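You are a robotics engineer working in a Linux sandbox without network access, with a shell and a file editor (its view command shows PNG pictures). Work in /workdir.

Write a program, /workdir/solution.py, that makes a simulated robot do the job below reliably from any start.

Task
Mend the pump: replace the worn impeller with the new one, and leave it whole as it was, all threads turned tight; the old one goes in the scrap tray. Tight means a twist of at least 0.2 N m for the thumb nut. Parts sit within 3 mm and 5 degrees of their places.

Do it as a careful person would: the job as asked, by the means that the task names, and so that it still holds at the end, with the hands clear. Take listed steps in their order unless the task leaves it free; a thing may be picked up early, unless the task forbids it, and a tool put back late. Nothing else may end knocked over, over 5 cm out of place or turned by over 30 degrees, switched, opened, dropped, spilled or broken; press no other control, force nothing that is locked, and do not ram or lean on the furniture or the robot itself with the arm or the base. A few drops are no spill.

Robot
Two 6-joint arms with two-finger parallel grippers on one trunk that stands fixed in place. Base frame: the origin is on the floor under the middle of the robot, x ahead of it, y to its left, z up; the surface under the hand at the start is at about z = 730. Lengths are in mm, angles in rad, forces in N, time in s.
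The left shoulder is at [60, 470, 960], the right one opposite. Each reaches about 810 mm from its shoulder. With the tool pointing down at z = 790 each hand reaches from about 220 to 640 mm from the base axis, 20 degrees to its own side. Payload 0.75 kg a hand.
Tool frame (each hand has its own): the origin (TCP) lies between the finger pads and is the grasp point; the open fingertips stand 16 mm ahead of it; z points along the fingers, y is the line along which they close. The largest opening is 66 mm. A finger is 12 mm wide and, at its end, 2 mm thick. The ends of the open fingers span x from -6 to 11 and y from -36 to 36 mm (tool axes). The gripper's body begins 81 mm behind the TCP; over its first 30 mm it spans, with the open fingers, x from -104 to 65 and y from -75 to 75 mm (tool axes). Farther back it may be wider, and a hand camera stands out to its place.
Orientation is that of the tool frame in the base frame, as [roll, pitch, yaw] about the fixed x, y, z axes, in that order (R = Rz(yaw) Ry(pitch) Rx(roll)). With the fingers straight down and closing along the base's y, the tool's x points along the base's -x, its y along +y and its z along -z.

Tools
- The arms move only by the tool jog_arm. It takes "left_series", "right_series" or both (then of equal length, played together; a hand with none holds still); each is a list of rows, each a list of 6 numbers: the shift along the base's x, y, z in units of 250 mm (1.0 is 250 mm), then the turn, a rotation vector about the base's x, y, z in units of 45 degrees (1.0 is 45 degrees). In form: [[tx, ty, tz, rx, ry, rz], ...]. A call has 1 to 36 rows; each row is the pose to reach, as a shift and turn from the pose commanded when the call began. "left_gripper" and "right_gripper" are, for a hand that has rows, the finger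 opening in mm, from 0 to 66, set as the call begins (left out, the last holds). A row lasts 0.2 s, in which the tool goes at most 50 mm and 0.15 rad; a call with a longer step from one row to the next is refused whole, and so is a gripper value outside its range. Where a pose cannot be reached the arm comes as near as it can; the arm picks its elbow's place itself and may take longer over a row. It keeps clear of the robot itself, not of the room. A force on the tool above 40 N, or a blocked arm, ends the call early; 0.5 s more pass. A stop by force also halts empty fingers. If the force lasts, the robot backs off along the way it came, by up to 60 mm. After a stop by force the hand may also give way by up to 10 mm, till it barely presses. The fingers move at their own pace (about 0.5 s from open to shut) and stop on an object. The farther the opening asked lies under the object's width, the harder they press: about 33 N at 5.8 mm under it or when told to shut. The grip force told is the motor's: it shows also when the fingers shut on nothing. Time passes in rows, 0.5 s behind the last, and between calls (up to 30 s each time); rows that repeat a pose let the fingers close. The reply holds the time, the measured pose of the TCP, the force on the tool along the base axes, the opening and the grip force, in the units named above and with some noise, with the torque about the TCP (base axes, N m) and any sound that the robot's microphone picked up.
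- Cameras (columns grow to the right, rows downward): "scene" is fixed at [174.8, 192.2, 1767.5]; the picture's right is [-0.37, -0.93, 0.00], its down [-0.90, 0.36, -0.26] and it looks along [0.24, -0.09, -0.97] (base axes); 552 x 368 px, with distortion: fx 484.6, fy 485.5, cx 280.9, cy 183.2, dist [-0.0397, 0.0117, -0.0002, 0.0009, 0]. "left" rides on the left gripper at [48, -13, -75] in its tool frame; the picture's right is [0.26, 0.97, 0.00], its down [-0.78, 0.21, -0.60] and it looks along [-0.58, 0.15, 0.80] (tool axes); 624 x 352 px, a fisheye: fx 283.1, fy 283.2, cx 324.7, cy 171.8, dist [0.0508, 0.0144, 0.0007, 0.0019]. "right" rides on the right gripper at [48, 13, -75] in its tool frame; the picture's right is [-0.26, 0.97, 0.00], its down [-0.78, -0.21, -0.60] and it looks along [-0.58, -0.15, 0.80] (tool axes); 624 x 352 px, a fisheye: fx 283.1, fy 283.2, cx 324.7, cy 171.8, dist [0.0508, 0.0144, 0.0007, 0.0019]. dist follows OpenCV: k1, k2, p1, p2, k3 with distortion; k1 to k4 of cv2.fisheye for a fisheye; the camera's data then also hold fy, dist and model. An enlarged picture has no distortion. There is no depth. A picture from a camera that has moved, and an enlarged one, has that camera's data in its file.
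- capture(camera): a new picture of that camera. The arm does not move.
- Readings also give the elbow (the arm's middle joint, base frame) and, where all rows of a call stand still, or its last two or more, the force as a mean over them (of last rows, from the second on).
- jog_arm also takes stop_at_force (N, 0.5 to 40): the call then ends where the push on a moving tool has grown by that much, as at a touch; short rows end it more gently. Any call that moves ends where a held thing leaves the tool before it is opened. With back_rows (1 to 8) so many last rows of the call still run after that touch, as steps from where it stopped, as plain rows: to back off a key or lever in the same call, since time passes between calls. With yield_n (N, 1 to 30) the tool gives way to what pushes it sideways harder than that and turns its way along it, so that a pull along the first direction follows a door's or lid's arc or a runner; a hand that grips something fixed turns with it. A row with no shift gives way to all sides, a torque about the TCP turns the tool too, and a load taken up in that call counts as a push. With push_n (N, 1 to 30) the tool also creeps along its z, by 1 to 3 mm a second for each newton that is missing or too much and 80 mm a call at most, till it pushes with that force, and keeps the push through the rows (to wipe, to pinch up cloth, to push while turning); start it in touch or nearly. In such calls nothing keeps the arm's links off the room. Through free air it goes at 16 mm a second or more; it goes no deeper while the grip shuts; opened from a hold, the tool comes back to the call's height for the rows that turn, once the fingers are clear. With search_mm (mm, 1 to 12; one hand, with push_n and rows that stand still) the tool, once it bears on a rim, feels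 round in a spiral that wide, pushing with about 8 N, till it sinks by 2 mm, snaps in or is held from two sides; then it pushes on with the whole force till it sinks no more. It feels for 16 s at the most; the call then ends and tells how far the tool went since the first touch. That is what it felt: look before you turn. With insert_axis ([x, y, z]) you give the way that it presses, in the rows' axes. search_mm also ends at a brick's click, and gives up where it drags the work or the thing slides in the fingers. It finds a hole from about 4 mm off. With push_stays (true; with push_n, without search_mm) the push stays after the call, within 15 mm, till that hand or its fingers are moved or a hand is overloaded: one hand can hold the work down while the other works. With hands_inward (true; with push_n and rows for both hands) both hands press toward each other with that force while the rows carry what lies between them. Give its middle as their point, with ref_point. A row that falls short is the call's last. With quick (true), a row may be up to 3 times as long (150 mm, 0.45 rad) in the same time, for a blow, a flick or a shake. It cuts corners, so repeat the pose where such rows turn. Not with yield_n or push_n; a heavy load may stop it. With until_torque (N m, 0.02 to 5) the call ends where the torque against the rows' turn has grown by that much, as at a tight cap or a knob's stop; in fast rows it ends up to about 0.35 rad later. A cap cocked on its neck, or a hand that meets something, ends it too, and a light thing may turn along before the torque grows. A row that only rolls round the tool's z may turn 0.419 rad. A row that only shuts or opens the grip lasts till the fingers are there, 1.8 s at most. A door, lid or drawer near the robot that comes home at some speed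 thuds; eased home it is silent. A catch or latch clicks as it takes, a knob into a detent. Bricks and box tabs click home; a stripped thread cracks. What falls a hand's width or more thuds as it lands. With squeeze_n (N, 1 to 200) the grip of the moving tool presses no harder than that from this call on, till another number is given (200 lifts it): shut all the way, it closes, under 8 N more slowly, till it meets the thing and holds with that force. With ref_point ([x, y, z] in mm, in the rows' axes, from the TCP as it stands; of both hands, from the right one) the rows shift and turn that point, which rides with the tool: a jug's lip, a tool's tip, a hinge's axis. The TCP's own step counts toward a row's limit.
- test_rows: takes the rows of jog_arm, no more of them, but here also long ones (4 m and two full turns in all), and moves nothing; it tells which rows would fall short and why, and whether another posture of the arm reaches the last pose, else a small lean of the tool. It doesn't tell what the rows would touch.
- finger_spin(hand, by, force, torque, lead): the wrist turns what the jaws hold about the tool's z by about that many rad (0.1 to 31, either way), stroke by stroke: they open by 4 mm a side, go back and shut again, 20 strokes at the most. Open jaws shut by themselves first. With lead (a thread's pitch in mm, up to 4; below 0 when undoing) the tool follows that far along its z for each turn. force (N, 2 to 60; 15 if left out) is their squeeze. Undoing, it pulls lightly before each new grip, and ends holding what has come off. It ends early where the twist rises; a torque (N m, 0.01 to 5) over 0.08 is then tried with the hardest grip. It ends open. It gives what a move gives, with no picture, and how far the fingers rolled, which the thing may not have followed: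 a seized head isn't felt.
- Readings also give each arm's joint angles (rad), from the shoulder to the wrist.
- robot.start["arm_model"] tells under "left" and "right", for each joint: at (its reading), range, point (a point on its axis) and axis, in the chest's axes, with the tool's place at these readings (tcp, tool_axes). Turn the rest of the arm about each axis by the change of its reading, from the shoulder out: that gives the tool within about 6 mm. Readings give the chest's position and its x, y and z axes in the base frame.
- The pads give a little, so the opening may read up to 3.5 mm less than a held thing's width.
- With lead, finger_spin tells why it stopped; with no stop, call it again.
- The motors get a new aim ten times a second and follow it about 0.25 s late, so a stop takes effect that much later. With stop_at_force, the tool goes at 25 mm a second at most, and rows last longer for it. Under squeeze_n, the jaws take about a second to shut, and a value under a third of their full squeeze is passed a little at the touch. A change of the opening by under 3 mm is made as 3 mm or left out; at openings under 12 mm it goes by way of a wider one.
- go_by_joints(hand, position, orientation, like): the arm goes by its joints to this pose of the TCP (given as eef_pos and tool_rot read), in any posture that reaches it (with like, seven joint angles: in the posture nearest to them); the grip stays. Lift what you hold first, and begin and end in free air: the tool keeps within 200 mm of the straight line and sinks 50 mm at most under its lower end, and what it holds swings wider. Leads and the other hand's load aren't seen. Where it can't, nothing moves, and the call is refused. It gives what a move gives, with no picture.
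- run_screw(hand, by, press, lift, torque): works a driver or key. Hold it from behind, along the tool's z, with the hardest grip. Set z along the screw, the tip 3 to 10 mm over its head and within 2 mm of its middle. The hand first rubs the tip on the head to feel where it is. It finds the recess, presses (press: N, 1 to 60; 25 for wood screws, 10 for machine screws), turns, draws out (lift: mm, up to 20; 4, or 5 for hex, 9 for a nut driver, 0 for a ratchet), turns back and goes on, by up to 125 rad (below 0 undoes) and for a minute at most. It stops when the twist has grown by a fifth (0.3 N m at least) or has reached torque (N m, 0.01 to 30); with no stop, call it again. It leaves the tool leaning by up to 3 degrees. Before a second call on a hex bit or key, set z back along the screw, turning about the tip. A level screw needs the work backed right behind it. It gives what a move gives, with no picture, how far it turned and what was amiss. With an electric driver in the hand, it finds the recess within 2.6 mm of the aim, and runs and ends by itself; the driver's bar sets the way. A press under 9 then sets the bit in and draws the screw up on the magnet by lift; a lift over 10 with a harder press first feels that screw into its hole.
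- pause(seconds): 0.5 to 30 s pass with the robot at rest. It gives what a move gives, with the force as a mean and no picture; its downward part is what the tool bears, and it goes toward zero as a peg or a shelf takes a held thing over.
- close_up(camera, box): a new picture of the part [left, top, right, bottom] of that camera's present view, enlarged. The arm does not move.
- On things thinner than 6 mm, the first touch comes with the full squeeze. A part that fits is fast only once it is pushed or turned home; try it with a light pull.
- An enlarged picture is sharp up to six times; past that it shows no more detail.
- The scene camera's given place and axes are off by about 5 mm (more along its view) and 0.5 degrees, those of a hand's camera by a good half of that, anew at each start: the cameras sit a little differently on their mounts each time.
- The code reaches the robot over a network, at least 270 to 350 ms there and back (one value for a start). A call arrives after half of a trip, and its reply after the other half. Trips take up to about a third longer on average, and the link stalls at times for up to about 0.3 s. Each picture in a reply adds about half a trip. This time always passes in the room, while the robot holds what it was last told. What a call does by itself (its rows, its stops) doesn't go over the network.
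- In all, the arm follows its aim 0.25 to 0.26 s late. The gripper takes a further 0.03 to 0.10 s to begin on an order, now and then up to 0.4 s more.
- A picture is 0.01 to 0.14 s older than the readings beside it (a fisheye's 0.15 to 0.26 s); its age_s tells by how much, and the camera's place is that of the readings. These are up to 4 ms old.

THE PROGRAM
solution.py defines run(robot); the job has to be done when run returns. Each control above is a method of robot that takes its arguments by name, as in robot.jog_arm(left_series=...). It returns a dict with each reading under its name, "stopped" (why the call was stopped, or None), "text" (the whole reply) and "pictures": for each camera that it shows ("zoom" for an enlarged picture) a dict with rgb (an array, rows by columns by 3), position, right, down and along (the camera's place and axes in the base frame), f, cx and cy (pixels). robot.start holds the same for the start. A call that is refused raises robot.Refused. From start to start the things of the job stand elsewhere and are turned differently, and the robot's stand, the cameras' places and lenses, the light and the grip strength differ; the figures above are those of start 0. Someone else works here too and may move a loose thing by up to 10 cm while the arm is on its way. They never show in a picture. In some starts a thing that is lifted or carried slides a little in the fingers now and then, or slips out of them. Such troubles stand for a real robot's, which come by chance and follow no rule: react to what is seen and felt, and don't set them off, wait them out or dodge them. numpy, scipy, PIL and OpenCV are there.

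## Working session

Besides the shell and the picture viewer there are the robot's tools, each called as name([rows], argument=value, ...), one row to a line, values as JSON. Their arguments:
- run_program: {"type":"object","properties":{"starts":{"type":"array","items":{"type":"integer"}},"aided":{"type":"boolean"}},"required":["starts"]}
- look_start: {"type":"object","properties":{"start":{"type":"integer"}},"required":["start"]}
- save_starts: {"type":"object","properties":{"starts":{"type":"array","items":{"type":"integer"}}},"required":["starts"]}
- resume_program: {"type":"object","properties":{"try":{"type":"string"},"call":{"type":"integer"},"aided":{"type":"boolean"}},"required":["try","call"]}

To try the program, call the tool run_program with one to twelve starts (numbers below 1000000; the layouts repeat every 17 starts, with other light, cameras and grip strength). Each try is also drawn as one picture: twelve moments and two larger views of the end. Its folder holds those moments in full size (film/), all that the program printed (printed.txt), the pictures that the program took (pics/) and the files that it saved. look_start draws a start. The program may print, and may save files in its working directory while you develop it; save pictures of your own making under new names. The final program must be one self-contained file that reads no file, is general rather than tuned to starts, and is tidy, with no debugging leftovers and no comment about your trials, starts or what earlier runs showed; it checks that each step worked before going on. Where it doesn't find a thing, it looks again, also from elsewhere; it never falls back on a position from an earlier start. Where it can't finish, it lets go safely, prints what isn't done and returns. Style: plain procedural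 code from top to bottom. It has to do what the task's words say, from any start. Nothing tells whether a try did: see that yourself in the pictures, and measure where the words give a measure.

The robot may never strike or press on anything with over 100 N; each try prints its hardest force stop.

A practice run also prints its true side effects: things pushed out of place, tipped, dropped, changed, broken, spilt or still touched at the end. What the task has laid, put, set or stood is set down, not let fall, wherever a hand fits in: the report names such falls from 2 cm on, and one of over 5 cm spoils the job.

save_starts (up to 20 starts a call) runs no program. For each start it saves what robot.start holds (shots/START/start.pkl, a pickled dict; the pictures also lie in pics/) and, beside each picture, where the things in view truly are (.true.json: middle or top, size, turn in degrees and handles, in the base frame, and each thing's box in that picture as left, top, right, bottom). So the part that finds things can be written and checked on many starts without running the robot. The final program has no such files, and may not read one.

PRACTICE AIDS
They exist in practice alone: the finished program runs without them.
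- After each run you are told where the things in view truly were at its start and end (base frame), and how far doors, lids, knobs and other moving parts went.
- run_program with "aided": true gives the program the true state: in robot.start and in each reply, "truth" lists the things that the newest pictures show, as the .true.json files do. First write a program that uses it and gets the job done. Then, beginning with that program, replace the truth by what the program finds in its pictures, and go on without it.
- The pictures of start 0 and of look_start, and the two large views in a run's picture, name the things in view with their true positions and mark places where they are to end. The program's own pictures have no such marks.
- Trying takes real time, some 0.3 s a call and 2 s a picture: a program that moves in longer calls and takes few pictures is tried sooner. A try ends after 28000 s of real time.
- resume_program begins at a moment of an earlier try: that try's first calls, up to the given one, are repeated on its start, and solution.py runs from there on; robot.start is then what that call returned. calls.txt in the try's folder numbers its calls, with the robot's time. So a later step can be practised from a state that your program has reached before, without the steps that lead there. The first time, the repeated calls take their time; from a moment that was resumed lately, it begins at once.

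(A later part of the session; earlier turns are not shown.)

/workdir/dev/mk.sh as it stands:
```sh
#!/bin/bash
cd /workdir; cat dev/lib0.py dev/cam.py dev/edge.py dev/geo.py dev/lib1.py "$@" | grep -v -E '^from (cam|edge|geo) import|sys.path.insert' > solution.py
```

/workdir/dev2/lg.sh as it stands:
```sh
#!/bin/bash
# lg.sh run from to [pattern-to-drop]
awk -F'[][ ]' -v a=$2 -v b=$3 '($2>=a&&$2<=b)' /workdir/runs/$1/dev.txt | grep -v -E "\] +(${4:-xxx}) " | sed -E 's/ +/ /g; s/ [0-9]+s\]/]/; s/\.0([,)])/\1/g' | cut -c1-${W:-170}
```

```bash
cd /workdir && cat src/p7_handling.py
```

```text
# ---------------------------------------------------------------- taking and putting

PINCH_AHEAD = 11.0
HOVER = 42.0
HAND_BODY = [box((-104, 65), (-75, 75), (-300, -81)), box((25, 78), (-38, 38), (-300, -62))]
HANDOVER = (-130, -100)
ENOUGH_ROOM = 5.0
MOST_LEAN = 0.66
RIM_LEAN = 0.75


def pinch_pose(point, heading, lean):
    """The tool's pose at which the ends of the fingers are on either side of the point."""
    return hand_pose(point, heading, lean) @ make_pose(-PINCH_AHEAD * UP)


def lean_for(arm, pose, heavy=False):
    """The lean with which the hand works easily on a part at the pose."""
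    hand = hand_pose(pose[:3, 3] + 38 * UP, 0)
    return max(needed_lean(arm, hand, EASY_REACH), heavy * min(needed_lean(arm, hand, EASY_LADEN_REACH), 0.45))


def better_arm(bench, thing):
    return min((bench.left, bench.right), key=lambda arm: lean_for(arm, thing.pose))


def obstacles(bench, part):
    """Points on all the other things, on the leaflet that leans behind the board, and over the robot's stand."""
    stand = [(x, y, TABLE_TOP + 40) for y in range(-480, 481, 30) for x in range(90, 211, 30)]
    return np.vstack([carried(bench.pump.pose, LEAFLET), stand, *map(top_points, others(bench, part))])


def clearance(pose, part, points):
    """How far the hand at this pose, opened for the part, stays from the points."""
    local = carried(inverse(pose), points)
    return min((local @ solid.planes[:, :3].T + solid.planes[:, 3]).max(1).min()
               for solid in HAND_BODY + make_fingers(part.width + 14).solids)


def worth_of_room(arm, pose, part, points, enough):
    """Room for the hand counts only up to enough and a lack of it tenfold. A pose that proved out of reach is bad."""
    room = clearance(pose, part, points)
    barred = sum(length(difference(pose, other) * [1, 1, 1, 200, 200, 200]) < 70 for other in arm.barred)
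    return min(room, 10 * room, enough) - 40 * barred


def best_turn(arm, part, pose):
    """The hand's best heading, counted from outward. Gripped in line with its ears, a part cannot swing on them."""
    return has_ears(part) * wrapped(2 * (heading_of(pose) - bearing(arm, pose[:3, 3]))) / 2


def grip_pose(arm, bench, part, pose, lean):
    """How to hold the part when it has this pose: square to it, within reach and with room for the hand."""
    point = carried(pose, (part.pinch + 6 * abs(lean)) * UP)
    outward, wish = bearing(arm, point), best_turn(arm, part, pose)
    if part.seated:
        return pinch_pose(point, outward + wish, lean)
    points, reach = obstacles(bench, part), EASY_LADEN_REACH if part.heavy else EASY_REACH

    def merit(turn):
        grip = pinch_pose(point, outward + turn, lean)
        return (worth_of_room(arm, grip, part, points, 15) - 3 * abs(turn - wish)
                - 200 * needed_lean(arm, grip, reach + 3) - 100 * abs(grip[:3, 1] @ pose[:3, 2]))

    return pinch_pose(point, outward + max([wish, *np.arange(-2.2, 2.21, 0.2)], key=merit), lean)


def room_to_grip(arm, bench, part, lean):
    """The room that the hand has when it grips the part with this lean, as far as it matters."""
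    if part.seated:
        return ENOUGH_ROOM
    return min(clearance(grip_pose(arm, bench, part, part.pose, lean), part, obstacles(bench, part)), ENOUGH_ROOM)


def turning_pose(arm, point, lean):
    """A pose of the hand that leans sideways, as the wrist swings most easily."""
    return pinch_pose(point, bearing(arm, point) + np.pi / 2, lean)


def turning_grip(arm, bench, part):
    """A grip of an overturned part from which the hand can swing it up as far as room and reach allow."""
    point = (carried(part.pose, part.pinch * UP) if has_ears(part) else middle_of(part)) + 2 * UP
    points = obstacles(bench, part)

    def merit(choice):
        grip = pinch_pose(point, bearing(arm, point) + choice[0], choice[1])
        axis = part.pose[:3, 2] @ grip[:3, :3]
        return (worth_of_room(arm, grip, part, points, 10) - 200 * needed_lean(arm, grip, EASY_REACH)
                - 100 * max(abs(axis[1]), 0.1) - 6 * max(np.arccos(-axis[2]), MOST_LEAN) - abs(choice[0] - np.pi / 2))

    turn, lean = max(((turn, lean) for turn in np.arange(-1.5, 2.11, 0.1) for lean in (0, MOST_LEAN, -MOST_LEAN)
                      if turn > 1 or not lean), key=merit)
    return pinch_pose(point, bearing(arm, point) + turn, lean)


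def is_apart(pose, other, distance):
    """Whether two poses differ by more than the distance, with a turn counted as the way of a fingertip."""
    return length(difference(pose, other) * [1, 1, 1, 20, 20, 20]) > distance


def travel(arm, bench, goal, opening=None):
    """Moves up, over and down to the goal, high enough to clear the pump where the way leads near it."""
    here = tool_pose(arm)
    line = np.linspace(here[:2, 3], goal[:2, 3], 20)
    if is_apart(raised(here, goal[2, 3] - here[2, 3]), goal, 12):
        height = max(here[2, 3], goal[2, 3], BOARD_TOP + 72)
        if length(line - bench.pump.pose[:2, 3]).min() < 215:
            height = max(height, TRAVEL_HEIGHT)
        if height > here[2, 3] + 8:
            move(arm, raised(here, height - here[2, 3]), 25)
        if height > goal[2, 3] + 8:
            move(arm, raised(goal, height - goal[2, 3]), opening=opening)
    move(arm, goal, opening=opening)


def confirm(arm, bench, thing):
    if not sight(arm, bench, thing):
        bench.missing = thing
        raise RuntimeError("the %s is not where it was" % thing.name)


def approach(arm, bench, thing, goal_of, height):
    """Brings the hand to height over a goal that goes with the thing, and gives that goal as seen from there."""
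    for _ in range(4):
        goal, before = goal_of(), altered(thing)
        travel(arm, bench, raised(goal, height), None if arm.held else 66)
        confirm(arm, bench, thing)
        if not is_apart(goal_of(), goal, 8):
            return goal_of()
        if not is_apart(thing.pose, before.pose, 4):
            return make_pose(middle_of(thing) - middle_of(before)) @ goal
    raise RuntimeError("the %s could not be approached" % thing.name)


def check_grasp(arm, bench):
    """Measures how the held part lies between the fingers, where it may have slid."""
    part = arm.held
    view = look_closely(arm, part)
    result = best_fit(view, bench, part, [part.pose], IN_HAND)
    pinch = tool_pose(arm) @ make_pose(PINCH_AHEAD * UP)
    poses = [raised(part.pose, -drop) for drop in (0, 4, 8)]
    poses += [nudged(pinch, np.r_[0, 0, 0, swing * pinch[:3, 1]]) @ inverse(pinch) @ part.pose
              for swing in (0.13, -0.13, 0.26, -0.26)]
    slid = best_fit(view, bench, part, poses, SLID, max(result.share - 0.03, 0.6))
    turned = tilt_of(inverse(result.pose) @ slid.pose) > 0.04
    if slid.share > result.share + (-0.03 if turned else 0.1):
        result = slid
    if is_found(part, result):
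        arm.grasp, part.pose = inverse(tool_pose(arm)) @ result.pose, result.pose


def release(arm, opening):
    """Opens the fingers and draws them up clear of the part."""
    arm.held = None
    set_fingers(arm, opening)
    here = tool_pose(arm)
    move(arm, raised(here, 12), 6, free=False)
    move(arm, raised(here, HOVER), 20, 66)


def is_near_seat(bench, part):
    return length((part.pose - bench.pump.pose @ part.seat)[:3, 3]) < 8 and tilt_of(part.pose) < 0.06


def pick(arm, bench, part, destination):
    """Grips the part in a way that suits its destination too, and lifts it clear of what it is on."""
    def grip():
        if is_on_back(part):
            raise RuntimeError("the %s lies on its back" % part.name)
        if is_overturned(part):
            return turning_grip(arm, bench, part)
        lean = max(lean_for(arm, pose, part.heavy) for pose in (part.pose, destination))
        if room_to_grip(arm, bench, part, lean) < ENOUGH_ROOM:
            lean = max((lean, 0.2, -0.2, 0.4, -0.4), key=lambda lean: room_to_grip(arm, bench, part, lean))
        return grip_pose(arm, bench, part, part.pose, lean)

    goal = approach(arm, bench, part, grip, HOVER)
    opening = min(part.width + 13, 66)
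    move(arm, raised(goal, 16), 20, opening)
    move(arm, goal, 6)
    if tool_pose(arm)[2, 3] > goal[2, 3] + 7:
        raise RuntimeError("something is in the way of the hand")
    settle(arm, goal)
    set_fingers(arm, 0)
    if not holds(arm, part):
        release(arm, opening)
        raise RuntimeError("the fingers missed the %s" % part.name)
    here, on_seat, on_pump = tool_pose(arm), is_near_seat(bench, part), part.pose[2, 3] > BOARD_TOP + 50
    rise = 15 + on_pump * max(BOARD_TOP + part.entry - part.pose[2, 3], 0)
    arm.held, arm.grasp, part.seated = part, inverse(here) @ part.pose, False
    arm.grasp[1, 3] = 0
    move(arm, raised(here, rise), 5, free=False)
    if on_pump and (tool_pose(arm)[2, 3] < here[2, 3] + 4 or arm.force[2] < -10):
        move(arm, here, 5, free=False)
        part.seated = on_seat
        release(arm, opening)
        raise RuntimeError("the %s did not come off" % part.name)


def set_down(arm, bench, position):
    """Lowers the held part till it rests at the position, lets it go and sees that it is there."""
    part = arm.held
    check_grasp(arm, bench)
    goal = putting_pose(arm, bench, position)
    move(arm, raised(goal, 27), 20)
    for height in (16, 7):
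        move(arm, raised(goal, height), 4, free=False)
        if tool_pose(arm)[2, 3] > goal[2, 3] + height + 6.5:
            raise RuntimeError("something is in the way of the %s" % part.name)
    for depth in (2, 4, 6, 9, 12):
        move(arm, raised(goal, -depth), 4, free=False)
        if tool_pose(arm)[2, 3] > goal[2, 3] - depth + 1.5:
            break
    if not is_overturned(part):
        part.pose = upright([*part.pose[:2, 3], position[2]], heading_of(part.pose))
    release(arm, min(part.width + 13, 66))
    confirm(arm, bench, part)


def putting_pose(arm, bench, position):
    """The tool's pose at which the held part stands at the position, or comes as near to upright as it can."""
    part, lean = arm.held, np.arctan2(-arm.grasp[0, 2], -arm.grasp[2, 2])
    if part.rolls and abs(lean) > (0.5 if is_small(part) else 0.75):
        return turning_pose(arm, position + part.width / 2 * UP, np.clip(lean, -MOST_LEAN, MOST_LEAN))
    if has_ears(part):
        return squared_pose(arm, upright(position, heading_of(bench.pump.pose)))
    hand = grip_pose(arm, bench, part, upright(position), lean)
    return upright(position, heading_of(hand @ arm.grasp)) @ inverse(arm.grasp)


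def squared_pose(arm, pose):
    """The tool's pose at which the held part has this pose or its like, half a turn round, if that suits the wrist."""
    outward = circle(1, 1, bearing(arm, pose[:3, 3]))[0]
    return min((pose @ upright([0, 0, 0], turn) @ inverse(arm.grasp) for turn in (0, np.pi)),
               key=lambda tool: tool[:2, 0] @ outward)


def free_spot(bench, part, wish, arms):
    """A place on the board, near the wished one in the pump's frame, that is clear and in reach of the arms."""
    def room_to_turn(spot):
        poses = [turning_pose(arms[0], spot + 10 * UP, lean) for lean in (-MOST_LEAN, MOST_LEAN)]
        return min(10, *(clearance(pose, part, points) for pose in poses))

    points = obstacles(bench, part)
    grid = np.mgrid[-175 + part.radius:min(136 - part.radius, 76):5, -310:311:5].reshape(2, -1).T
    spots = np.c_[carried(bench.pump.pose, grid @ np.eye(2, 3))[:, :2], np.full(len(grid), BOARD_TOP)]
    foot = top_points(altered(part, pose=upright([0, 0, 0], heading_of(bench.pump.pose))))
    foot = circle(length(foot[:, :2]).max(), 24) if is_overturned(part) else foot[ConvexHull(foot[:, :2]).vertices, :2]
    room = cKDTree(points[:, :2]).query(spots[:, None, :2] + foot)[0].min(1)
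    cost = length(grid - wish) + 20 * (np.maximum(30 - room, 0) + np.maximum(145 - length(grid * [1, 0.81]), 0))
    for other in others(bench, part):
        cost += 1000 * (length(spots - other.pose[:3, 3]) < other.radius)
    for arm in arms:
        cost += 10 * np.maximum(length((spots - arm.points[1] - arm.shift)[:, :2]) - EASY_REACH + 15, 0)
    if part.rolls and is_overturned(part):
        return max(spots[cost.argsort()[:1500]], key=room_to_turn)
    return spots[cost.argmin()]


def slanting_hand(arm, bench, part, centre, distance, sides):
    """The best pose in which the hand leans toward the centre from a distance, with one finger over the other.

    sides says which finger may be on top. The wrist is either well bent, or straightens in the plane of the arm.
    """
    points, ears, choices = obstacles(bench, part), has_ears(part) * part.pose[:3, 1], []
    for turn, side in product(0.12 * np.arange(-17, 18), sides):
        heading = bearing(arm, centre) + turn
        way = np.r_[circle(1, 1, heading)[0], 0]
        pose = nudged(hand_pose(centre - distance * way, heading - side * np.pi / 2),
                      np.r_[0, 0, 0, RIM_LEAN * np.cross(way, UP)])
        bend, roll = joints_for(arm, pose)[4:]
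        faults = [needed_lean(arm, pose, EASY_REACH), abs(way @ ears) - 0.8, abs(roll) - 2.5, bend - 1.8,
                  0.4 - bend if turn else 0]
        room = worth_of_room(arm, pose, altered(part, width=18), points, 12)
        choices.append(Record(pose=pose, merit=room + 6 * min(bend, 0.6) - 400 * max(0, *faults)))
    return max(choices, key=lambda choice: choice.merit)


def turn_over(bench, part, wish, arms):
    """Pinches the rim of a part that lies on its back, rolls the hand round, and lays it down on a free place."""
    def rim_grip(arm):
        grip = slanting_hand(arm, bench, part, part.pose[:3, 3] + 3.2 * UP, radius - 9, (1, -1))
        return grip if is_on_back(part) else Record(merit=-np.inf)

    def checked(choice):
        if choice.merit < -30:
            raise RuntimeError("the %s cannot be turned over here" % part.name)
        return choice.pose

    radius = part.solids[0].radius
    arm = max((bench.left, bench.right), key=lambda arm: rim_grip(arm).merit)
    take_over(bench, arm)
    position = free_spot(bench, part, wish, [arm, *arms])
    grip = approach(arm, bench, part, lambda: checked(rim_grip(arm)), HOVER)
    ahead = (2 * radius - 2) * np.array([np.sin(RIM_LEAN), np.cos(RIM_LEAN)])
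    goal = checked(slanting_hand(arm, bench, part, position + ahead[1] * UP, ahead[0] - radius, [-np.sign(grip[2, 1])]))
    move(arm, grip @ make_pose(-26 * UP), 20, 32)
    move(arm, grip, 4)
    settle(arm, grip)
    move(arm, raised(grip, 60), 4, 0, free=False)
    move(arm, raised(grip, TRAVEL_HEIGHT + 40 - grip[2, 3]), 25)
    travel(arm, bench, raised(goal, 25))
    move(arm, goal, 4, free=False)
    set_fingers(arm, 66)
    move(arm, goal @ make_pose(-40 * UP), 6, free=False)
    part.pose = upright(position)
    search(bench, part)


def park(arm, bench, part, wish, arms):
    """Takes the part and stands it on a free place of the board that these arms reach."""
    if is_on_back(part):
        turn_over(bench, part, wish, arms)
        return
    take_over(bench, arm)
    position = free_spot(bench, part, wish, arms)
    if not arm.held:
        pick(arm, bench, part, upright(position))
    travel(arm, bench, raised(putting_pose(arm, bench, position), 30))
    set_down(arm, bench, position)


def make_handy(arm, bench, part):
    """Sees that the part stands upright where this arm, with an empty hand, takes it easily."""
    def move_it(helper):
        wish = HANDOVER if helper is not arm else carried(inverse(bench.pump.pose), part.pose[:3, 3])[:2]
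        park(helper, bench, part, wish, [helper, arm])

    if bench.arm.held:
        move_it(bench.arm)
    elif (lean_for(arm, part.pose) > 0.05 or tilt_of(part.pose) > 0.06
          or room_to_grip(arm, bench, part, 0) < ENOUGH_ROOM):
        move_it(bench.left if part.seated else better_arm(bench, part))
    for _ in range(4):
        if is_overturned(part):
            move_it(arm)
    if is_overturned(part):
        raise RuntimeError("the %s does not stand up" % part.name)
    take_over(bench, arm)


# ---------------------------------------------------------------- fitting parts

def seating_pose(arm, bench):
    """The tool's pose at which the held part is on its seat."""
    part = arm.held
    seat = bench.pump.pose @ part.seat
    if has_ears(part):
        return squared_pose(arm, seat)
    hand = hand_pose(seat[:3, 3], bearing(arm, seat[:3, 3]), np.arcsin(-arm.grasp[0, 2]))
    return upright(seat[:3, 3], heading_of(hand @ arm.grasp)) @ inverse(arm.grasp)


def feel_for_hole(arm, goal, radius):
    """Slides the held part, which bears on a rim, once round the goal and back to it, twisting it to and fro."""
    twists = 0.005 * radius * has_ears(arm.held) * np.sin(1.1 * np.arange(12))
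    changes = np.c_[circle(radius, 12, 4 * radius), np.zeros((12, 3)), twists]
    follow(arm, [joints_for(arm, nudged(goal, change), arm.joints) for change in [*changes, changes[0], np.zeros(6)]])


def work_down(arm, goal, slack, widest):
    """Lowers the held part to the goal; while it stays more than slack above that, feels round ever wider."""
    move(arm, goal, 2, free=False)
    radius = 1.0
    while tool_pose(arm)[2, 3] > goal[2, 3] + slack:
        if radius > widest:
            raise RuntimeError("the %s did not go on" % arm.held.name)
        feel_for_hole(arm, goal, radius)
        radius += 0.5


def insert(arm, bench):
    """Lowers the held part over its shaft or studs down to its seat."""
    part = arm.held
    depth = part.entry - part.seat[2, 3]
    approach(arm, bench, bench.pump, lambda: seating_pose(arm, bench), depth + 14)
    check_grasp(arm, bench)
    goal = seating_pose(arm, bench)
    move(arm, raised(goal, depth + 3), 3)
    settle(arm, raised(goal, depth + 3), 0.35)
    work_down(arm, raised(goal, depth - 5), 2.5, 4)
    goal = nudged(goal, difference(tool_pose(arm), goal) * [1, 1, 0, 0, 0, 1])
    for height in (*np.arange(depth - 14, 2, -10), -2.5):
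        work_down(arm, raised(goal, height), 5.3, 1)
    return goal


def press_home(arm, goal):
    """Pushes the held part harder and harder till it is heard to snap in."""
    for depth in range(4, 19, 2):
        if "snap" not in arm.heard:
            move(arm, raised(goal, -depth), 2, free=False)
    move(arm, goal, 3, free=False)
    if "snap" not in arm.heard:
        raise RuntimeError("the %s did not snap in" % arm.held.name)


def is_on_seat(arm, bench, part):
    """Looks whether the part is where it belongs on the pump."""
    confirm(arm, bench, part)
    result = best_fit(look_closely(arm, part), bench, part, [part.pose], (0.7, 0.7, 4, 0.02, 0.02, 0.02))
    return is_found(part, result) and length((result.pose - part.pose)[:3, 3]) < 2.5


# ---------------------------------------------------------------- thumb nuts

NUT_OPEN, NUT_LIGHT = 32, 22
SNUG_TWIST, TIGHT_TWIST = 0.08, 0.31
LONG_STROKE, SHORT_STROKE = 2.85, 0.8


def reach_nut(arm, bench, nut):
    """Puts the open fingers round the nut. Gives the pose at which they cover its rim when it is down."""
    def grip():
        point = carried(bench.pump.pose, [*nut.seat[:2, 3], NUT_TIGHT + 11.5])
        return pinch_pose(point, bearing(arm, point), lean_for(arm, make_pose(point - 16 * UP)))

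    goal = approach(arm, bench, nut, grip, HOVER)
    move(arm, raised(goal, 22), 20, NUT_OPEN)
    centre(arm, raised(goal, 0.6 * (nut.seat[2, 3] - NUT_TIGHT)))
    return goal


def centre(arm, goal):
    """Brings the hand exactly to the goal, and leaves it with an aim at which it stays while the wrist rolls."""
    move(arm, goal, 6)
    settle(arm, goal)
    arm.trim[2:] = 0
    anchor(arm)


def strokes_for(goal, turns):
    """Strokes that make so many turns. A leant hand makes short ones, or its lower finger would catch on the bar."""
    stroke = LONG_STROKE if goal[2, 2] < -np.cos(0.09) else SHORT_STROKE
    return [stroke] * int(np.ceil(turns * np.pi / stroke))


def wind_up(arm, goal, start, turns):
    """Rolls the open fingers to a stroke's start, and keeps them at the rim of a nut that is so many turns up."""
    roll(arm, start, NUT_OPEN)
    here, wanted = tool_pose(arm), goal[:3, 3] + 0.6 * np.clip(turns, 0, NUT_FREE - NUT_TIGHT) * UP
    if length(here[:3, 3] - wanted) > 3.5:
        centre(arm, make_pose(wanted, here[:3, :3]))


def leave_nut(arm, bench, nut, goal, height):
    """Takes the fingers off the nut, whose foot is now at this height."""
    nut.seat[2, 3] = height
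    put_pump(bench, bench.pump.pose)
    roll(arm, joints_for(arm, goal)[5], NUT_OPEN)
    move(arm, raised(goal, 22), 8, free=False)
    move(arm, raised(goal, HOVER), 20, 66)


def undo(arm, bench, nut):
    """Turns the nut back to the end of its thread, or two turns more. Short last strokes do not lever it off."""
    goal, turns = reach_nut(arm, bench, nut), nut.seat[2, 3] - NUT_TIGHT
    for stroke in ([SHORT_STROKE] * 3 if turns else strokes_for(goal, 5.4)) + [SHORT_STROKE] * 5:
        wind_up(arm, goal, -stroke, turns)
        roll(arm, stroke, NUT_LIGHT if turns else 0)
        turns += stroke / np.pi
    leave_nut(arm, bench, nut, goal, NUT_FREE)


def pull_tight(arm, goal):
    """Turns the snug nut on in small steps with the hardest grip. Tells whether the twist was reached."""
    wind_up(arm, goal, 0.5, 0)
    set_fingers(arm, 0)
    twists = [0.0]
    for _ in range(16):
        roll(arm, arm.aim[5] - (0.06 if twists[-1] < TIGHT_TWIST else 0.01))
        twists.append(arm.torque[2])
        if min(twists[-2:]) > TIGHT_TWIST or len(twists) > 4 and max(twists) < SNUG_TWIST:
            break
    return min(twists[-2:]) > TIGHT_TWIST


def tighten(arm, bench, nut):
    """Starts the nut on its thread with short strokes, runs it down with long ones, and pulls it tight."""
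    goal, turns = reach_nut(arm, bench, nut), NUT_FREE - NUT_TIGHT
    for _ in range(4):
        wind_up(arm, goal, SHORT_STROKE, turns)
        roll(arm, -SHORT_STROKE, NUT_LIGHT, 0.18)
    for stroke in strokes_for(goal, 10):
        wind_up(arm, goal, stroke, turns - 1)
        set_fingers(arm, NUT_LIGHT)
        if arm.squeeze < 2.5:
            break
        snug = roll(arm, -stroke, step=0.18, until_torque=SNUG_TWIST if turns < 2.5 else TIGHT_TWIST)
        if snug and pull_tight(arm, goal):
            leave_nut(arm, bench, nut, goal, NUT_TIGHT)
            return
        turns -= stroke / np.pi
    leave_nut(arm, bench, nut, goal, NUT_FREE)
    nut.seated = False
    raise RuntimeError("the %s did not take its thread" % nut.name)
```

```bash
cd /workdir && cat src/p8_job.py; cat dev2/mk.sh; cat dev2/full.py; cat dev2/drop.py
```

```text
# ---------------------------------------------------------------- the steps of the job

def survey(bench):
    """Finds the things of the job and calibrates the left arm, which does the fine work."""
    for arm in (bench.right, bench.left):
        anchor(arm)
        rest(arm)
    for thing in (bench.pump, bench.tray, bench.new):
        if thing.pose is None:
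            search(bench, thing)
    take_over(bench, bench.left)


def take_off(bench, part, wish):
    """Takes a part off the pump and stands it on the board."""
    if bench.left.held or part.pose[2, 3] > BOARD_TOP + 20:
        park(bench.left, bench, part, wish, [bench.left])


def take_off_nut(bench, nut, wish):
    if not bench.left.held and is_near_seat(bench, nut):
        nut.seated = True
        undo(bench.left, bench, nut)
    take_off(bench, nut, wish)


def scrap(bench):
    """Lays the worn impeller in the middle of the tray."""
    tray, worn = bench.tray, bench.worn
    arm = better_arm(bench, tray)

    def over_tray():
        return hand_pose(tray.pose[:3, 3], bearing(arm, tray.pose[:3, 3]))

    def in_tray(back=0.0):
        pose = putting_pose(arm, bench, carried(tray.pose, 4 * UP))
        return nudged(pose, [*back * pose[:2, 0], 0, 0, 0, 0])

    make_handy(arm, bench, worn)
    approach(arm, bench, tray, over_tray, 150)
    pick(arm, bench, worn, tray.pose)
    approach(arm, bench, tray, lambda: in_tray(20), 65)
    move(arm, raised(in_tray(), 50))
    set_down(arm, bench, carried(tray.pose, 4 * UP))
    approach(arm, bench, tray, over_tray, 130)
    place = carried(inverse(tray.pose), worn.pose[:3, 3])
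    if length(place[:2]) > 25 or place[2] > 9 or tilt_of(worn.pose) > 0.06:
        raise RuntimeError("the worn impeller is not well in the tray")


def install(bench, part):
    """Takes a part from the board and puts it on its seat."""
    arm = bench.left

    def over_seat():
        seat = bench.pump.pose @ part.seat
        heading = bearing(arm, seat[:3, 3]) + best_turn(arm, part, seat)
        return pinch_pose(carried(seat, part.pinch * UP), heading, lean_for(arm, seat, part.heavy))

    if not part.seated:
        make_handy(arm, bench, part)
        if not is_small(part):
            approach(arm, bench, bench.pump, over_seat, 65)
        pick(arm, bench, part, bench.pump.pose @ part.seat)
        if is_overturned(part):
            raise RuntimeError("the %s has to be stood up first" % part.name)
        arm.heard = ""
        goal = insert(arm, bench)
        if part is bench.cap:
            press_home(arm, goal)
        part.seated = True
        release(arm, min(part.width + 9, 66))
        put_pump(bench, bench.pump.pose)
    else:
        travel(arm, bench, raised(over_seat(), HOVER), 66)
    if not is_on_seat(arm, bench, part):
        part.seated = False
        raise RuntimeError("the %s is not on its seat" % part.name)


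def fasten(bench, nut):
    """Puts a thumb nut on its stud and turns it tight."""
    if not nut.seated:
        install(bench, nut)
    tighten(bench.left, bench, nut)
    if not is_on_seat(bench.left, bench, nut):
        raise RuntimeError("the %s is tight but not down" % nut.name)


def recover(bench):
    """Frees the hand after a mishap, and looks for what has fallen or was moved."""
    arm = bench.arm
    if arm.held and not holds(arm, arm.held):
        bench.missing, arm.held = arm.held, None
        bench.missing.pose = upright([*bench.missing.pose[:2, 3], BOARD_TOP], heading_of(bench.missing.pose))
    if not arm.held:
        set_fingers(arm, np.clip(arm.width + 8, NUT_OPEN, 66))
    if tool_pose(arm)[2, 3] < TRAVEL_HEIGHT - 20:
        move(arm, raised(tool_pose(arm), 20), 5, free=False)
    lift(arm)
    if bench.missing:
        search(bench, bench.missing)
        if bench.missing.pose[2, 3] > BOARD_TOP + 50:
            sight(arm, bench, bench.pump)
        bench.missing = None


def attempt(bench, step, *arguments):
    """Does a step, and after a mishap does it again. Tells whether it got done."""
    for mishaps in range(8):
        try:
            if mishaps:
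                recover(bench)
            step(bench, *arguments)
            return True
        except (RuntimeError, bench.robot.Refused) as trouble:
            print("Trouble: %s." % trouble)
    return False


def withdraw(bench):
    """Puts down what is still held and takes both hands away."""
    arm = bench.arm
    if arm.held:
        park(arm, bench, arm.held, HANDOVER, [arm])
    rest(arm)


def run(robot):
    bench = make_bench(robot)
    right_nut, left_nut = bench.nuts
    steps = [("find the pump, the tray and the new impeller", survey),
             ("take off the right thumb nut", take_off_nut, right_nut, (-70, 180)),
             ("take off the left thumb nut", take_off_nut, left_nut, (0, 180)),
             ("take off the strainer", take_off, bench.strainer, (-80, 305)),
             ("take off the cover", take_off, bench.cover, (50, 305)),
             ("pull off the hub cap", take_off, bench.cap, (70, 180)),
             ("lay the worn impeller in the scrap tray", scrap),
             ("fit the new impeller", install, bench.new),
             ("press on the hub cap", install, bench.cap),
             ("fit the cover", install, bench.cover),
             ("fit the strainer", install, bench.strainer),
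             ("tighten the right thumb nut", fasten, right_nut),
             ("tighten the left thumb nut", fasten, left_nut)]
    while steps and attempt(bench, *steps[0][1:]):
        steps.pop(0)
    bench.missing = None
    if not attempt(bench, withdraw):
        print("The hands could not be taken clear.")
    print("Not done: %s." % "; ".join(step[0] for step in steps) if steps else "The pump is mended.")
#!/bin/bash
cd /workdir; cat src/p*.py dev2/wrap.py "$@" > solution.py; python3 -c "import ast;ast.parse(open('/workdir/solution.py').read())"

run = dev_main(run)

# ---- drop injector
RNG = np.random.default_rng()
DROP = Record(at=None, rows=0, step=-1, p=0.85)
_play = play
def play(arm, aims, opening=None):
    if arm.held and DROP.step != DEV.step:
        DROP.step, DROP.rows = DEV.step, 0
        DROP.at = None if RNG.random() > (0.35 if arm.held.name in ('hub cap', 'strainer') else 0.8) else int(RNG.integers(3, 14) if RNG.random() < 0.2 else RNG.integers(10, 40))
    if arm.held and DROP.at is not None and is_small(arm.held) and DEV.step in (8, 11) and not getattr(arm.held, 'tumbled', 0):
        if tool_pose(arm)[2, 3] < 900: return _play(arm, aims, opening)
        part, DROP.at = arm.held, None; part.tumbled = 1
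        here = tool_pose(arm)
        move(arm, turning_pose(arm, here[:3, 3], 0)); move(arm, turning_pose(arm, here[:3, 3] - 40 * UP, -RNG.uniform(1.1, 1.55)))
        say('DROP', part.name, 'row', 0, 'from', p6(inverse(DEV.bench.pump.pose) @ part.pose))
        arm.held = None; set_fingers(arm, 40); move(arm, here)
        arm.held = part; part.pose = tool_pose(arm) @ arm.grasp; arm.squeeze = 0
        raise RuntimeError("the %s slipped out of the fingers" % part.name)
    if not arm.held or DROP.at is None or DROP.rows + len(aims) < DROP.at:
        DROP.rows += len(aims)
        return _play(arm, aims, opening)
    k, DROP.at = max(DROP.at - DROP.rows, 1), None
    _play(arm, aims[:k], opening)
    part = arm.held
    say('DROP', part.name, 'row', DROP.rows + k, 'from', p6(inverse(DEV.bench.pump.pose) @ part.pose))
    arm.held = None
    _play(arm, [aims[min(k + i, len(aims) - 1)] for i in (0, 1, 1)], arm.width + 5)
    if part.width < 60: send(arm, np.zeros((1, 6)), arm.aim, max(part.width + 3, arm.width))
    arm.held = part; part.pose = tool_pose(arm) @ arm.grasp
    arm.squeeze = 0
    raise RuntimeError("the %s slipped out of the fingers" % part.name)
_recover2 = recover
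def recover(bench):
    if bench.arm.held and bench.arm.squeeze == 0: DEV.lost = bench.arm.held
    _recover2(bench)
    if getattr(DEV, 'lost', None):
        say('FOUND', DEV.lost.name, p6(DEV.lost.pose), 'tilt %.0f' % np.degrees(tilt_of(DEV.lost.pose)), tr(DEV.lost.name)); DEV.lost = None
run = dev_main(run)
```

```bash
cd /workdir && W=190 dev2/lg.sh 059_start181 55 95 "settle" | head -90
```

```text
[55] fingers 0 F [-1.7 2.6 0.8] T [-0.08 -0.05 0.04] w 24.9 33
[56] move left (432.0 68.7 899.5 | h -48.5 tilt -0.0 0.2) off [-0.49 0.53 -2.18 0.16 0.16 -0.03] F [-3.4 4.5 -2.3] T [-0.05 -0.09 -0.02] w 24.9 33
[57] DROP right thumb nut row 13 from (-1.9 -64.6 156.1 | h 0.0 tilt 0.4 -0.4)
[59] TROUBLE in park the right thumb nut slipped out of the fingers
[59] RECOVER
[60] fingers 37.8 F [-4.3 5.7 -2.7] T [-0.08 -0.04 0.01] w 37.9 0
[60] SEARCH right thumb nut
[60] SPOT_FROM_HAND left right thumb nut
[61] move left (390.3 115.2 964.0 | h -48.5 tilt 0.0 0) off [ 0.67 -0.86 -0.72 -0.15 -0.13 0. ] F [ 4.4 -5.8 2.6] T [0.08 0.12 0.02] w 65.8 0
[63] fit 15 right thumb nut share 0.11 n 8 (428.1 71.7 856.6 | h -0.4 tilt 0.0 -0) moved [-3.76 2.65 -0.05 0. 0. -0. ] [(429, 196, 858, -90, 0), (395, 91, 854, -80, 180)]
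[63] fit 16 right thumb nut share 0.17 n 15 (429.9 69.5 869.6 | h -178.2 tilt -7.5 17.8) moved [-1.93 0.47 -2.98 18.16 7.65 0.22] [(429, 196, 858, -90, 0), (395, 91, 854, -80, 180)]
[63] fit 17 right thumb nut share 0.12 n 10 (428.0 74.0 855.6 | h -1.6 tilt 2.9 -12.9) moved [-3.81 4.99 -1. 13.02 3.05 -1.16] [(429, 196, 858, -90, 0), (395, 91, 854, -80, 180)]
[63] fit 18 right thumb nut share 0.15 n 13 (426.8 75.5 856.2 | h -0.4 tilt 8.5 -19.7) moved [-5. 4.48 -0.71 5.86 8.54 1.11] [(429, 196, 858, -90, 0), (395, 91, 854, -80, 180)]
[63] fit 19 right thumb nut share 0.14 n 13 (424.3 73.4 855.5 | h -0.2 tilt 23.6 -12.2) moved [-5.56 4.33 -1.39 12.62 10.23 -1.4 ] [(429, 196, 858, -90, 0), (395, 91, 854, -80, 180)]
[63] fit 20 right thumb nut share 0.03 n 2 (427.2 68.8 856.4 | h -0.4 tilt -1.0 14.8) moved [-4.67 1.78 -0.47 -0.61 -0.98 0.11] [(429, 196, 858, -90, 0), (395, 91, 854, -80, 180)]
[63] fit 21 right thumb nut share 0.14 n 12 (429.8 75.4 854.8 | h -1.1 tilt -1.9 -22.5) moved [-4.04 6.37 -2.08 23.13 12.33 2.21] [(429, 196, 858, -90, 0), (395, 91, 854, -80, 180)]
[63] fit 22 right thumb nut share 0.14 n 12 (427.7 77.9 858.1 | h -0.4 tilt 1.6 -28.4) moved [-4.13 4.31 0.06 -4.67 1.55 0.47] [(429, 196, 858, -90, 0), (395, 91, 854, -80, 180)]
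[63] fit 23 right thumb nut share 0.07 n 7 (426.4 69.6 858.0 | h -0.4 tilt 27.8 -16.2) moved [-1.56 -1.69 -0.01 0.03 -0.22 -0.04] [(429, 196, 858, -90, 0), (395, 91, 854, -80, 180)]
[63] fit 24 right thumb nut share 0.12 n 11 (421.7 69.9 857.1 | h 0.1 tilt 37.0 5.6) moved [-6.22 3.18 -0.93 10.5 10.33 -3.88] [(429, 196, 858, -90, 0), (395, 91, 854, -80, 180)]
[63] fit 25 right thumb nut share 0.09 n 7 (429.4 70.2 857.4 | h -0.4 tilt 0.2 33.5) moved [-2.4 5.64 -0.58 -1.44 0.24 -0.08] [(429, 196, 858, -90, 0), (395, 91, 854, -80, 180)]
[63] fit 26 right thumb nut share 0.12 n 8 (431.5 65.5 857.0 | h -0.4 tilt -31.5 16.3) moved [-4.23 -1.29 -1. -0.51 -4.12 0.5 ] [(429, 196, 858, -90, 0), (395, 91, 854, -80, 180)]
[63] fit 27 right thumb nut share 0.11 n 8 (434.4 75.3 857.3 | h -0.5 tilt -26.5 -20.1) moved [-1.31 3.99 -0.76 4.07 1.43 1.19] [(429, 196, 858, -90, 0), (395, 91, 854, -80, 180)]
[63] fit 28 right thumb nut share 0.06 n 6 (432.0 76.5 864.9 | h 177.9 tilt -2.1 -57.2) moved [ 0.12 -0.51 0.27 2.2 0.13 -2.15] [(429, 196, 858, -90, 0), (395, 91, 854, -80, 180)]
[63] fit 29 right thumb nut share 0.09 n 8 (432.1 75.5 865.6 | h -143.3 tilt 32.4 -47.2) moved [ 4.97 -0.03 1.02 2.36 1.77 -1.53] [(429, 196, 858, -90, 0), (395, 91, 854, -80, 180)]
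[63] fit 30 right thumb nut share 0.08 n 8 (425.8 67.6 863.9 | h -106.1 tilt 54.3 -18.4) moved [ 1.61 -3.94 -0.69 -0.18 0.9 -0.68] [(429, 196, 858, -90, 0), (395, 91, 854, -80, 180)]
[63] fit 31 right thumb nut share 0.00 n 0 (424.2 66.6 864.6 | h -0.4 tilt 54.5 17.7) moved [0. 0. 0. 0. 0. 0.] [(429, 196, 858, -90, 0), (395, 91, 854, -80, 180)]
[63] fit 32 right thumb nut share 0.06 n 5 (428.0 58.0 865.0 | h 142.6 tilt 33.9 46.2) moved [ 0.87 -4.5 0.35 -1.31 0.94 -0.25] [(429, 196, 858, -90, 0), (395, 91, 854, -80, 180)]
[63] fit 33 right thumb nut share 0.07 n 7 (431.6 60.3 863.4 | h -2.8 tilt 2.0 57.1) moved [-0.2 -0.71 -1.25 4.04 -0.4 -2.03] [(429, 196, 858, -90, 0), (395, 91, 854, -80, 180)]
[63] fit 34 right thumb nut share 0.10 n 9 (440.7 62.1 865.6 | h -3.2 tilt -31.3 48) moved [ 4.19 -0.49 0.97 0.76 0.69 -2.93] [(429, 196, 858, -90, 0), (395, 91, 854, -80, 180)]
[63] fit 35 right thumb nut share 0.09 n 8 (441.1 62.9 864.6 | h -105.0 tilt -54.6 17.5) moved [ 1.63 -3.7 -0.06 -0.41 -0.78 0.25] [(429, 196, 858, -90, 0), (395, 91, 854, -80, 180)]
[63] fit 36 right thumb nut share 0.01 n 1 (441.2 66.1 865.1 | h -0.4 tilt -54.5 -17.8) moved [ 1.76 -5.41 0.5 -0.02 0.06 0.05] [(429, 196, 858, -90, 0), (395, 91, 854, -80, 180)]
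[63] fit 37 right thumb nut share 0.08 n 7 (431.4 74.7 864.3 | h -0.7 tilt -33.9 -46.2) moved [-5.12 -0.75 -0.3 -1.32 0.95 -0.25] [(429, 196, 858, -90, 0), (395, 91, 854, -80, 180)]
[63] fit 38 right thumb nut share 0.08 n 6 (428.4 72.1 871.8 | h -179.5 tilt 0.4 -23) moved [-3.38 -0.36 -0.04 1.61 -0.38 0.08] [(429, 196, 858, -90, 0), (395, 91, 854, -80, 180)]
[63] fit 39 right thumb nut share 0.11 n 8 (422.3 70.5 870.3 | h -38.6 tilt 28.1 -7) moved [-6.32 0.45 -1.51 0.36 -5.31 0.5 ] [(429, 196, 858, -90, 0), (395, 91, 854, -80, 180)]
[63] fit 40 right thumb nut share 0.14 n 12 (428.4 69.7 871.3 | h 110.7 tilt -0.1 26.5) moved [-1.42 3.48 -0.52 6.89 14.48 3.65] [(429, 196, 858, -90, 0), (395, 91, 854, -80, 180)]
[63] fit 41 right thumb nut share 0.16 n 14 (429.4 70.2 871.4 | h -110.4 tilt -14.5 20.1) moved [-4.45 3.91 -0.49 0.25 0.11 -0.06] [(429, 196, 858, -90, 0), (395, 91, 854, -80, 180)]
[63] fit 42 right thumb nut share 0.12 n 12 (431.0 71.2 870.7 | h 42.6 tilt -33.4 4.3) moved [-4.08 1.11 -1.11 11.93 11.58 -3.17] [(429, 196, 858, -90, 0), (395, 91, 854, -80, 180)]
[64] fit 43 right thumb nut share 0.41 n 31 (394.0 100.8 860.3 | h -9.2 tilt 0.0 -0) moved [ 2.9 -2.1 -2.34 0. 0. -9.22] [(429, 196, 858, -90, 0), (395, 91, 854, -80, 180)]
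[64] fit 44 right thumb nut share 0.80 n 61 (394.5 100.4 874.7 | h -171.0 tilt 1.5 -1.5) moved [ 3.34 -2.5 -3.88 -1.61 -1.41 8.95] [(429, 196, 858, -90, 0), (395, 91, 854, -80, 180)]
[64] fit 45 right thumb nut share 0.53 n 41 (393.7 102.8 859.2 | h 4.5 tilt 2.3 -8) moved [ 2.54 -0.1 -3.41 8.15 2.04 4.48] [(429, 196, 858, -90, 0), (395, 91, 854, -80, 180)]
[64] fit 46 right thumb nut share 0.49 n 37 (392.5 104.6 858.6 | h -5.1 tilt 7.2 -14.8) moved [ 1.44 -0.29 -4.31 0.42 8.46 -3.98] [(429, 196, 858, -90, 0), (395, 91, 854, -80, 180)]
[64] fit 47 right thumb nut share 0.58 n 45 (390.2 101.7 858.6 | h 5.4 tilt 15.1 -5) moved [ 1.03 -1.14 -4.24 6.41 0.76 4.55] [(429, 196, 858, -90, 0), (395, 91, 854, -80, 180)]
[64] fit 48 right thumb nut share 0.42 n 32 (390.9 97.1 861.3 | h 0.2 tilt 10.9 12.9) moved [-0.23 -3.8 -1.61 1.22 10.97 -1.16] [(429, 196, 858, -90, 0), (395, 91, 854, -80, 180)]
[64] fit 49 right thumb nut share 0.32 n 22 (397.3 101.5 858.1 | h 7.7 tilt -19.2 2) moved [ 4.25 -1.35 -4.76 -4.23 -5.13 7.08] [(429, 196, 858, -90, 0), (395, 91, 854, -80, 180)]
[64] fit 50 right thumb nut share 0.61 n 46 (393.7 106.0 860.0 | h 1.1 tilt 2.4 -19.8) moved [ 2.59 -1.4 -4.05 -14.12 1.82 1.7 ] [(429, 196, 858, -90, 0), (395, 91, 854, -80, 180)]
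[64] fit 51 right thumb nut share 0.42 n 32 (388.7 102.9 861.0 | h -0.7 tilt 18.3 -7.5) moved [ 1.54 -2.24 -3.06 -9.71 -11.04 0.19] [(429, 196, 858, -90, 0), (395, 91, 854, -80, 180)]
[64] fit 52 right thumb nut share 0.54 n 41 (389.1 100.0 859.5 | h 5.5 tilt 18.2 1.4) moved [ 1.89 -0.58 -4.57 17.67 -10.48 2.6 ] [(429, 196, 858, -90, 0), (395, 91, 854, -80, 180)]
[64] fit 53 right thumb nut share 0.43 n 33 (391.4 95.4 865.0 | h 0.2 tilt 6.1 21.9) moved [ 0.32 -2.95 0.98 11.83 6.04 -1.66] [(429, 196, 858, -90, 0), (395, 91, 854, -80, 180)]
[64] fit 54 right thumb nut share 0.48 n 32 (396.1 99.3 861.6 | h 3.2 tilt -21.5 12.6) moved [ 1.12 -1.3 -2.39 2.8 8.33 2.69] [(429, 196, 858, -90, 0), (395, 91, 854, -80, 180)]
[64] fit 55 right thumb nut share 0.42 n 32 (397.1 104.4 860.0 | h 7.8 tilt -20.5 -9.6) moved [ 2.04 -0.75 -4.01 -10.58 6.92 6.26] [(429, 196, 858, -90, 0), (395, 91, 854, -80, 180)]
[64] fit 56 right thumb nut share 0.48 n 44 (393.2 110.2 870.0 | h -179.1 tilt 3.9 -53.5) moved [ 2.12 -0.7 -0.59 20.81 -8.54 2.46] [(429, 196, 858, -90, 0), (395, 91, 854, -80, 180)]
[64] fit 57 right thumb nut share 0.40 n 38 (385.9 109.0 872.5 | h -134.9 tilt 35.3 -44.2) moved [-0.51 -0.4 1.89 7.35 5.27 2.63] [(429, 196, 858, -90, 0), (395, 91, 854, -80, 180)]
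[64] fit 58 right thumb nut share 0.48 n 46 (383.8 105.0 869.1 | h -97.0 tilt 53.7 -19.4) moved [ 0.27 -0.34 -1.57 5.06 3.77 -2.06] [(429, 196, 858, -90, 0), (395, 91, 854, -80, 180)]
[64] fit 59 right thumb nut share 0.58 n 45 (384.2 98.4 867.2 | h 85.4 tilt 54.8 14) moved [ 0.66 -2.05 -3.47 -8.94 6.85 -3.13] [(429, 196, 858, -90, 0), (395, 91, 854, -80, 180)]
[64] fit 60 right thumb nut share 0.48 n 37 (387.5 93.2 868.3 | h 1.8 tilt 33.3 45.5) moved [ 1.08 -3.18 -2.36 9.21 -4.25 -0.03] [(429, 196, 858, -90, 0), (395, 91, 854, -80, 180)]
[64] fit 61 right thumb nut share 0.60 n 59 (395.5 88.7 861.0 | h -3.9 tilt -0.1 57) moved [ 4.43 -6.17 -9.59 5.98 -3.98 -0.12] [(429, 196, 858, -90, 0), (395, 91, 854, -80, 180)]
[64] fit 62 right thumb nut share 0.37 n 33 (399.5 92.7 866.7 | h 4.6 tilt -33.3 45.7) moved [ 3.71 -3.74 -3.91 4.58 8.99 0.42] [(429, 196, 858, -90, 0), (395, 91, 854, -80, 180)]
[64] fit 63 right thumb nut share 0.36 n 34 (402.5 100.1 870.3 | h 0.3 tilt -55.3 13.2) moved [ 3.82 -0.32 -0.36 6.06 5.94 4.3 ] [(429, 196, 858, -90, 0), (395, 91, 854, -80, 180)]
[64] fit 64 right thumb nut share 0.53 n 41 (403.5 103.7 868.8 | h -9.2 tilt -55.6 -13.5) moved [ 4.82 -1.66 -1.8 3.93 3.54 -4.5 ] [(429, 196, 858, -90, 0), (395, 91, 854, -80, 180)]
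[64] fit 65 right thumb nut share 0.46 n 34 (398.6 109.9 868.8 | h 3.9 tilt -34.2 -44.1) moved [ 2.76 0.57 -1.87 -13.89 3.23 -1.17] [(429, 196, 858, -90, 0), (395, 91, 854, -80, 180)]
[64] fit 66 right thumb nut share 0.76 n 51 (392.7 102.3 873.9 | h 175.1 tilt 10.1 -12.4) moved [ 1.61 -3.98 -4. 13.15 -11.96 -3.45] [(429, 196, 858, -90, 0), (395, 91, 854, -80, 180)]
[64] fit 67 right thumb nut share 0.69 n 49 (391.6 101.9 873.7 | h -29.6 tilt 18.4 -9.8) moved [ 3.79 -2. -4.17 -4.45 6.16 5.19] [(429, 196, 858, -90, 0), (395, 91, 854, -80, 180)]
[64] fit 68 right thumb nut share 0.99 n 75 (394.4 100.4 874.9 | h 115.1 tilt 1.7 -1.6) moved [ 5.3 0.32 -2.94 -23.02 12.01 6.46] [(429, 196, 858, -90, 0), (395, 91, 854, -80, 180)]
[65] fit 69 pump share 0.83 n 501 (432.4 135.7 741.9 | h -0.4 tilt -0.0 0) moved [ 0.14 0.68 -0.73 -0.04 -0.01 0.05] [(436, 130, 802, -90, 0)]
[65] FOUND right thumb nut (394.4 100.4 874.9 | h 115.1 tilt 1.7 -1.6) tilt 178 [(429, 196, 858, -90, 0), (395, 91, 854, -80, 180)]
[65] TAKE_OFF_NUT right thumb nut
[65] TAKE_OFF right thumb nut
[65] PARK left right thumb nut
[65] PICK left right thumb nut
[66] move left (391.2 94.4 963.0 | h 59.6 tilt 17.8 30.3) off [-0.63 -0.37 0.05 -0.15 0.43 0.02] F [-3.9 7.7 -3.2] T [-0.1 0. -0.03] w 65.8 0
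[67] move left (391.2 94.4 919.6 | h 59.6 tilt 17.8 30.3) off [-0.33 -0.57 -1.07 -0.19 0.19 0.05] F [ 2. -4.1 1.6] T [ 0.05 -0.04 0. ] w 65.8 0
[68] fit 70 right thumb nut share 0.20 n 18 (398.2 96.1 872.5 | h 115.1 tilt -3.4 -4.2) moved [ 3.76 -4.32 -2.39 -2.65 5.09 -0.22] [(429, 196, 858, -90, 0), (395, 91, 854, -80, 180)]
[68] fit 71 right thumb nut share 0.19 n 16 (397.7 94.5 874.1 | h 20.8 tilt -1.2 2.2) moved [ 3.06 -5.67 -0.79 2.24 1.23 0.01] [(429, 196, 858, -90, 0), (395, 91, 854, -80, 180)]
[68] fit 72 right thumb nut share 0.18 n 15 (397.6 98.4 855.1 | h 159.1 tilt 4.0 0.8) moved [ 2.99 -1.76 -3.83 -0.78 3.97 -0.19] [(429, 196, 858, -90, 0), (395, 91, 854, -80, 180)]
[68] fit 73 right thumb nut share 0.18 n 14 (396.1 99.7 857.5 | h 159.2 tilt 6.4 -12.6) moved [ 1.49 -2.44 -1.72 -1.53 6.42 0.7 ] [(429, 196, 858, -90, 0), (395, 91, 854, -80, 180)]
[68] fit 74 right thumb nut share 0.23 n 19 (390.5 97.4 860.2 | h 159.4 tilt 18.7 -7.5) moved [-2.2 -2.83 0.99 7.61 4.75 -0.86] [(429, 196, 858, -90, 0), (395, 91, 854, -80, 180)]
[68] fit 75 right thumb nut share 0.24 n 21 (397.4 96.5 856.4 | h 159.2 tilt 1.7 8.7) moved [ 2.71 -1.75 -2.78 5.62 1.66 -0.27] [(429, 196, 858, -90, 0), (395, 91, 854, -80, 180)]
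[68] fit 76 right thumb nut share 0.21 n 18 (397.6 96.4 857.5 | h 159.3 tilt -0.4 -0.1) moved [ 0.93 -3.82 -1.67 0.12 13.9 0.03] [(429, 196, 858, -90, 0), (395, 91, 854, -80, 180)]
[68] fit 77 right thumb nut share 0.18 n 14 (397.5 103.5 859.7 | h 159.2 tilt 1.4 -31) moved [ 2.82 -1.22 -0.62 -1.63 1.41 0.43] [(429, 196, 858, -90, 0), (395, 91, 854, -80, 180)]
[68] fit 78 right thumb nut share 0.24 n 18 (390.0 100.4 860.7 | h 159.3 tilt 24.6 -21.9) moved [-0.71 -2.11 0.37 5.8 -3.37 -2.02] [(429, 196, 858, -90, 0), (395, 91, 854, -80, 180)]
[68] fit 79 right thumb nut share 0.21 n 15 (390.6 94.3 858.3 | h 159.3 tilt 27.5 22.9) moved [-0.12 -3.67 -2.06 -7.17 0.14 1.92] [(429, 196, 858, -90, 0), (395, 91, 854, -80, 180)]
[68] fit 80 right thumb nut share 0.21 n 15 (390.0 90.6 860.1 | h 159.2 tilt 8.1 32.1) moved [-4.63 -5.13 -0.23 0.06 8.05 -2.57] [(429, 196, 858, -90, 0), (395, 91, 854, -80, 180)]
[68] fit 81 right thumb nut share 0.22 n 20 (399.7 92.2 860.6 | h 159.2 tilt -25.5 20.7) moved [ 1.1 -5.76 0.29 -4.55 2.39 -1.63] [(429, 196, 858, -90, 0), (395, 91, 854, -80, 180)]
[68] fit 82 right thumb nut share 0.20 n 15 (404.6 104.9 862.8 | h 159.2 tilt -31.4 -12.2) moved [ 6.05 2.47 2.51 -3.85 -3.59 -1.6 ] [(429, 196, 858, -90, 0), (395, 91, 854, -80, 180)]
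[68] fit 83 right thumb nut share 0.39 n 30 (400.4 112.3 862.1 | h -7.7 tilt -7.9 -56.7) moved [ 5.8 4.05 -4.82 0.72 0.01 -7.95] [(429, 196, 858, -90, 0), (395, 91, 854, -80, 180)]
[68] fit 84 right thumb nut share 0.14 n 13 (389.0 106.1 864.5 | h 161.1 tilt 35.1 -45) moved [-0.94 -0.56 -2.47 -3.91 -2.71 1.98] [(429, 196, 858, -90, 0), (395, 91, 854, -80, 180)]
[68] fit 85 right thumb nut share 0.20 n 15 (386.4 100.0 869.0 | h -162.6 tilt 56.2 -10.1) moved [-0.65 -2.64 2.05 1.49 4.23 7.8 ] [(429, 196, 858, -90, 0), (395, 91, 854, -80, 180)]
[68] fit 86 right thumb nut share 0.14 n 14 (384.4 98.7 863.2 | h -79.6 tilt 55.4 14.2) moved [-2.6 0.94 -3.77 -0.89 3.07 -3.68] [(429, 196, 858, -90, 0), (395, 91, 854, -80, 180)]
[68] fit 87 right thumb nut share 0.19 n 16 (391.8 90.7 865.5 | h -36.4 tilt 33.6 46.4) moved [ 1.86 -3.07 -1.42 -1.53 1.09 0.11] [(429, 196, 858, -90, 0), (395, 91, 854, -80, 180)]
[68] fit 88 right thumb nut share 0.17 n 15 (395.8 91.9 866.4 | h 155.5 tilt 3.9 57.1) moved [ 1.13 -0.3 -0.58 3.12 0.07 -3.94] [(429, 196, 858, -90, 0), (395, 91, 854, -80, 180)]
```

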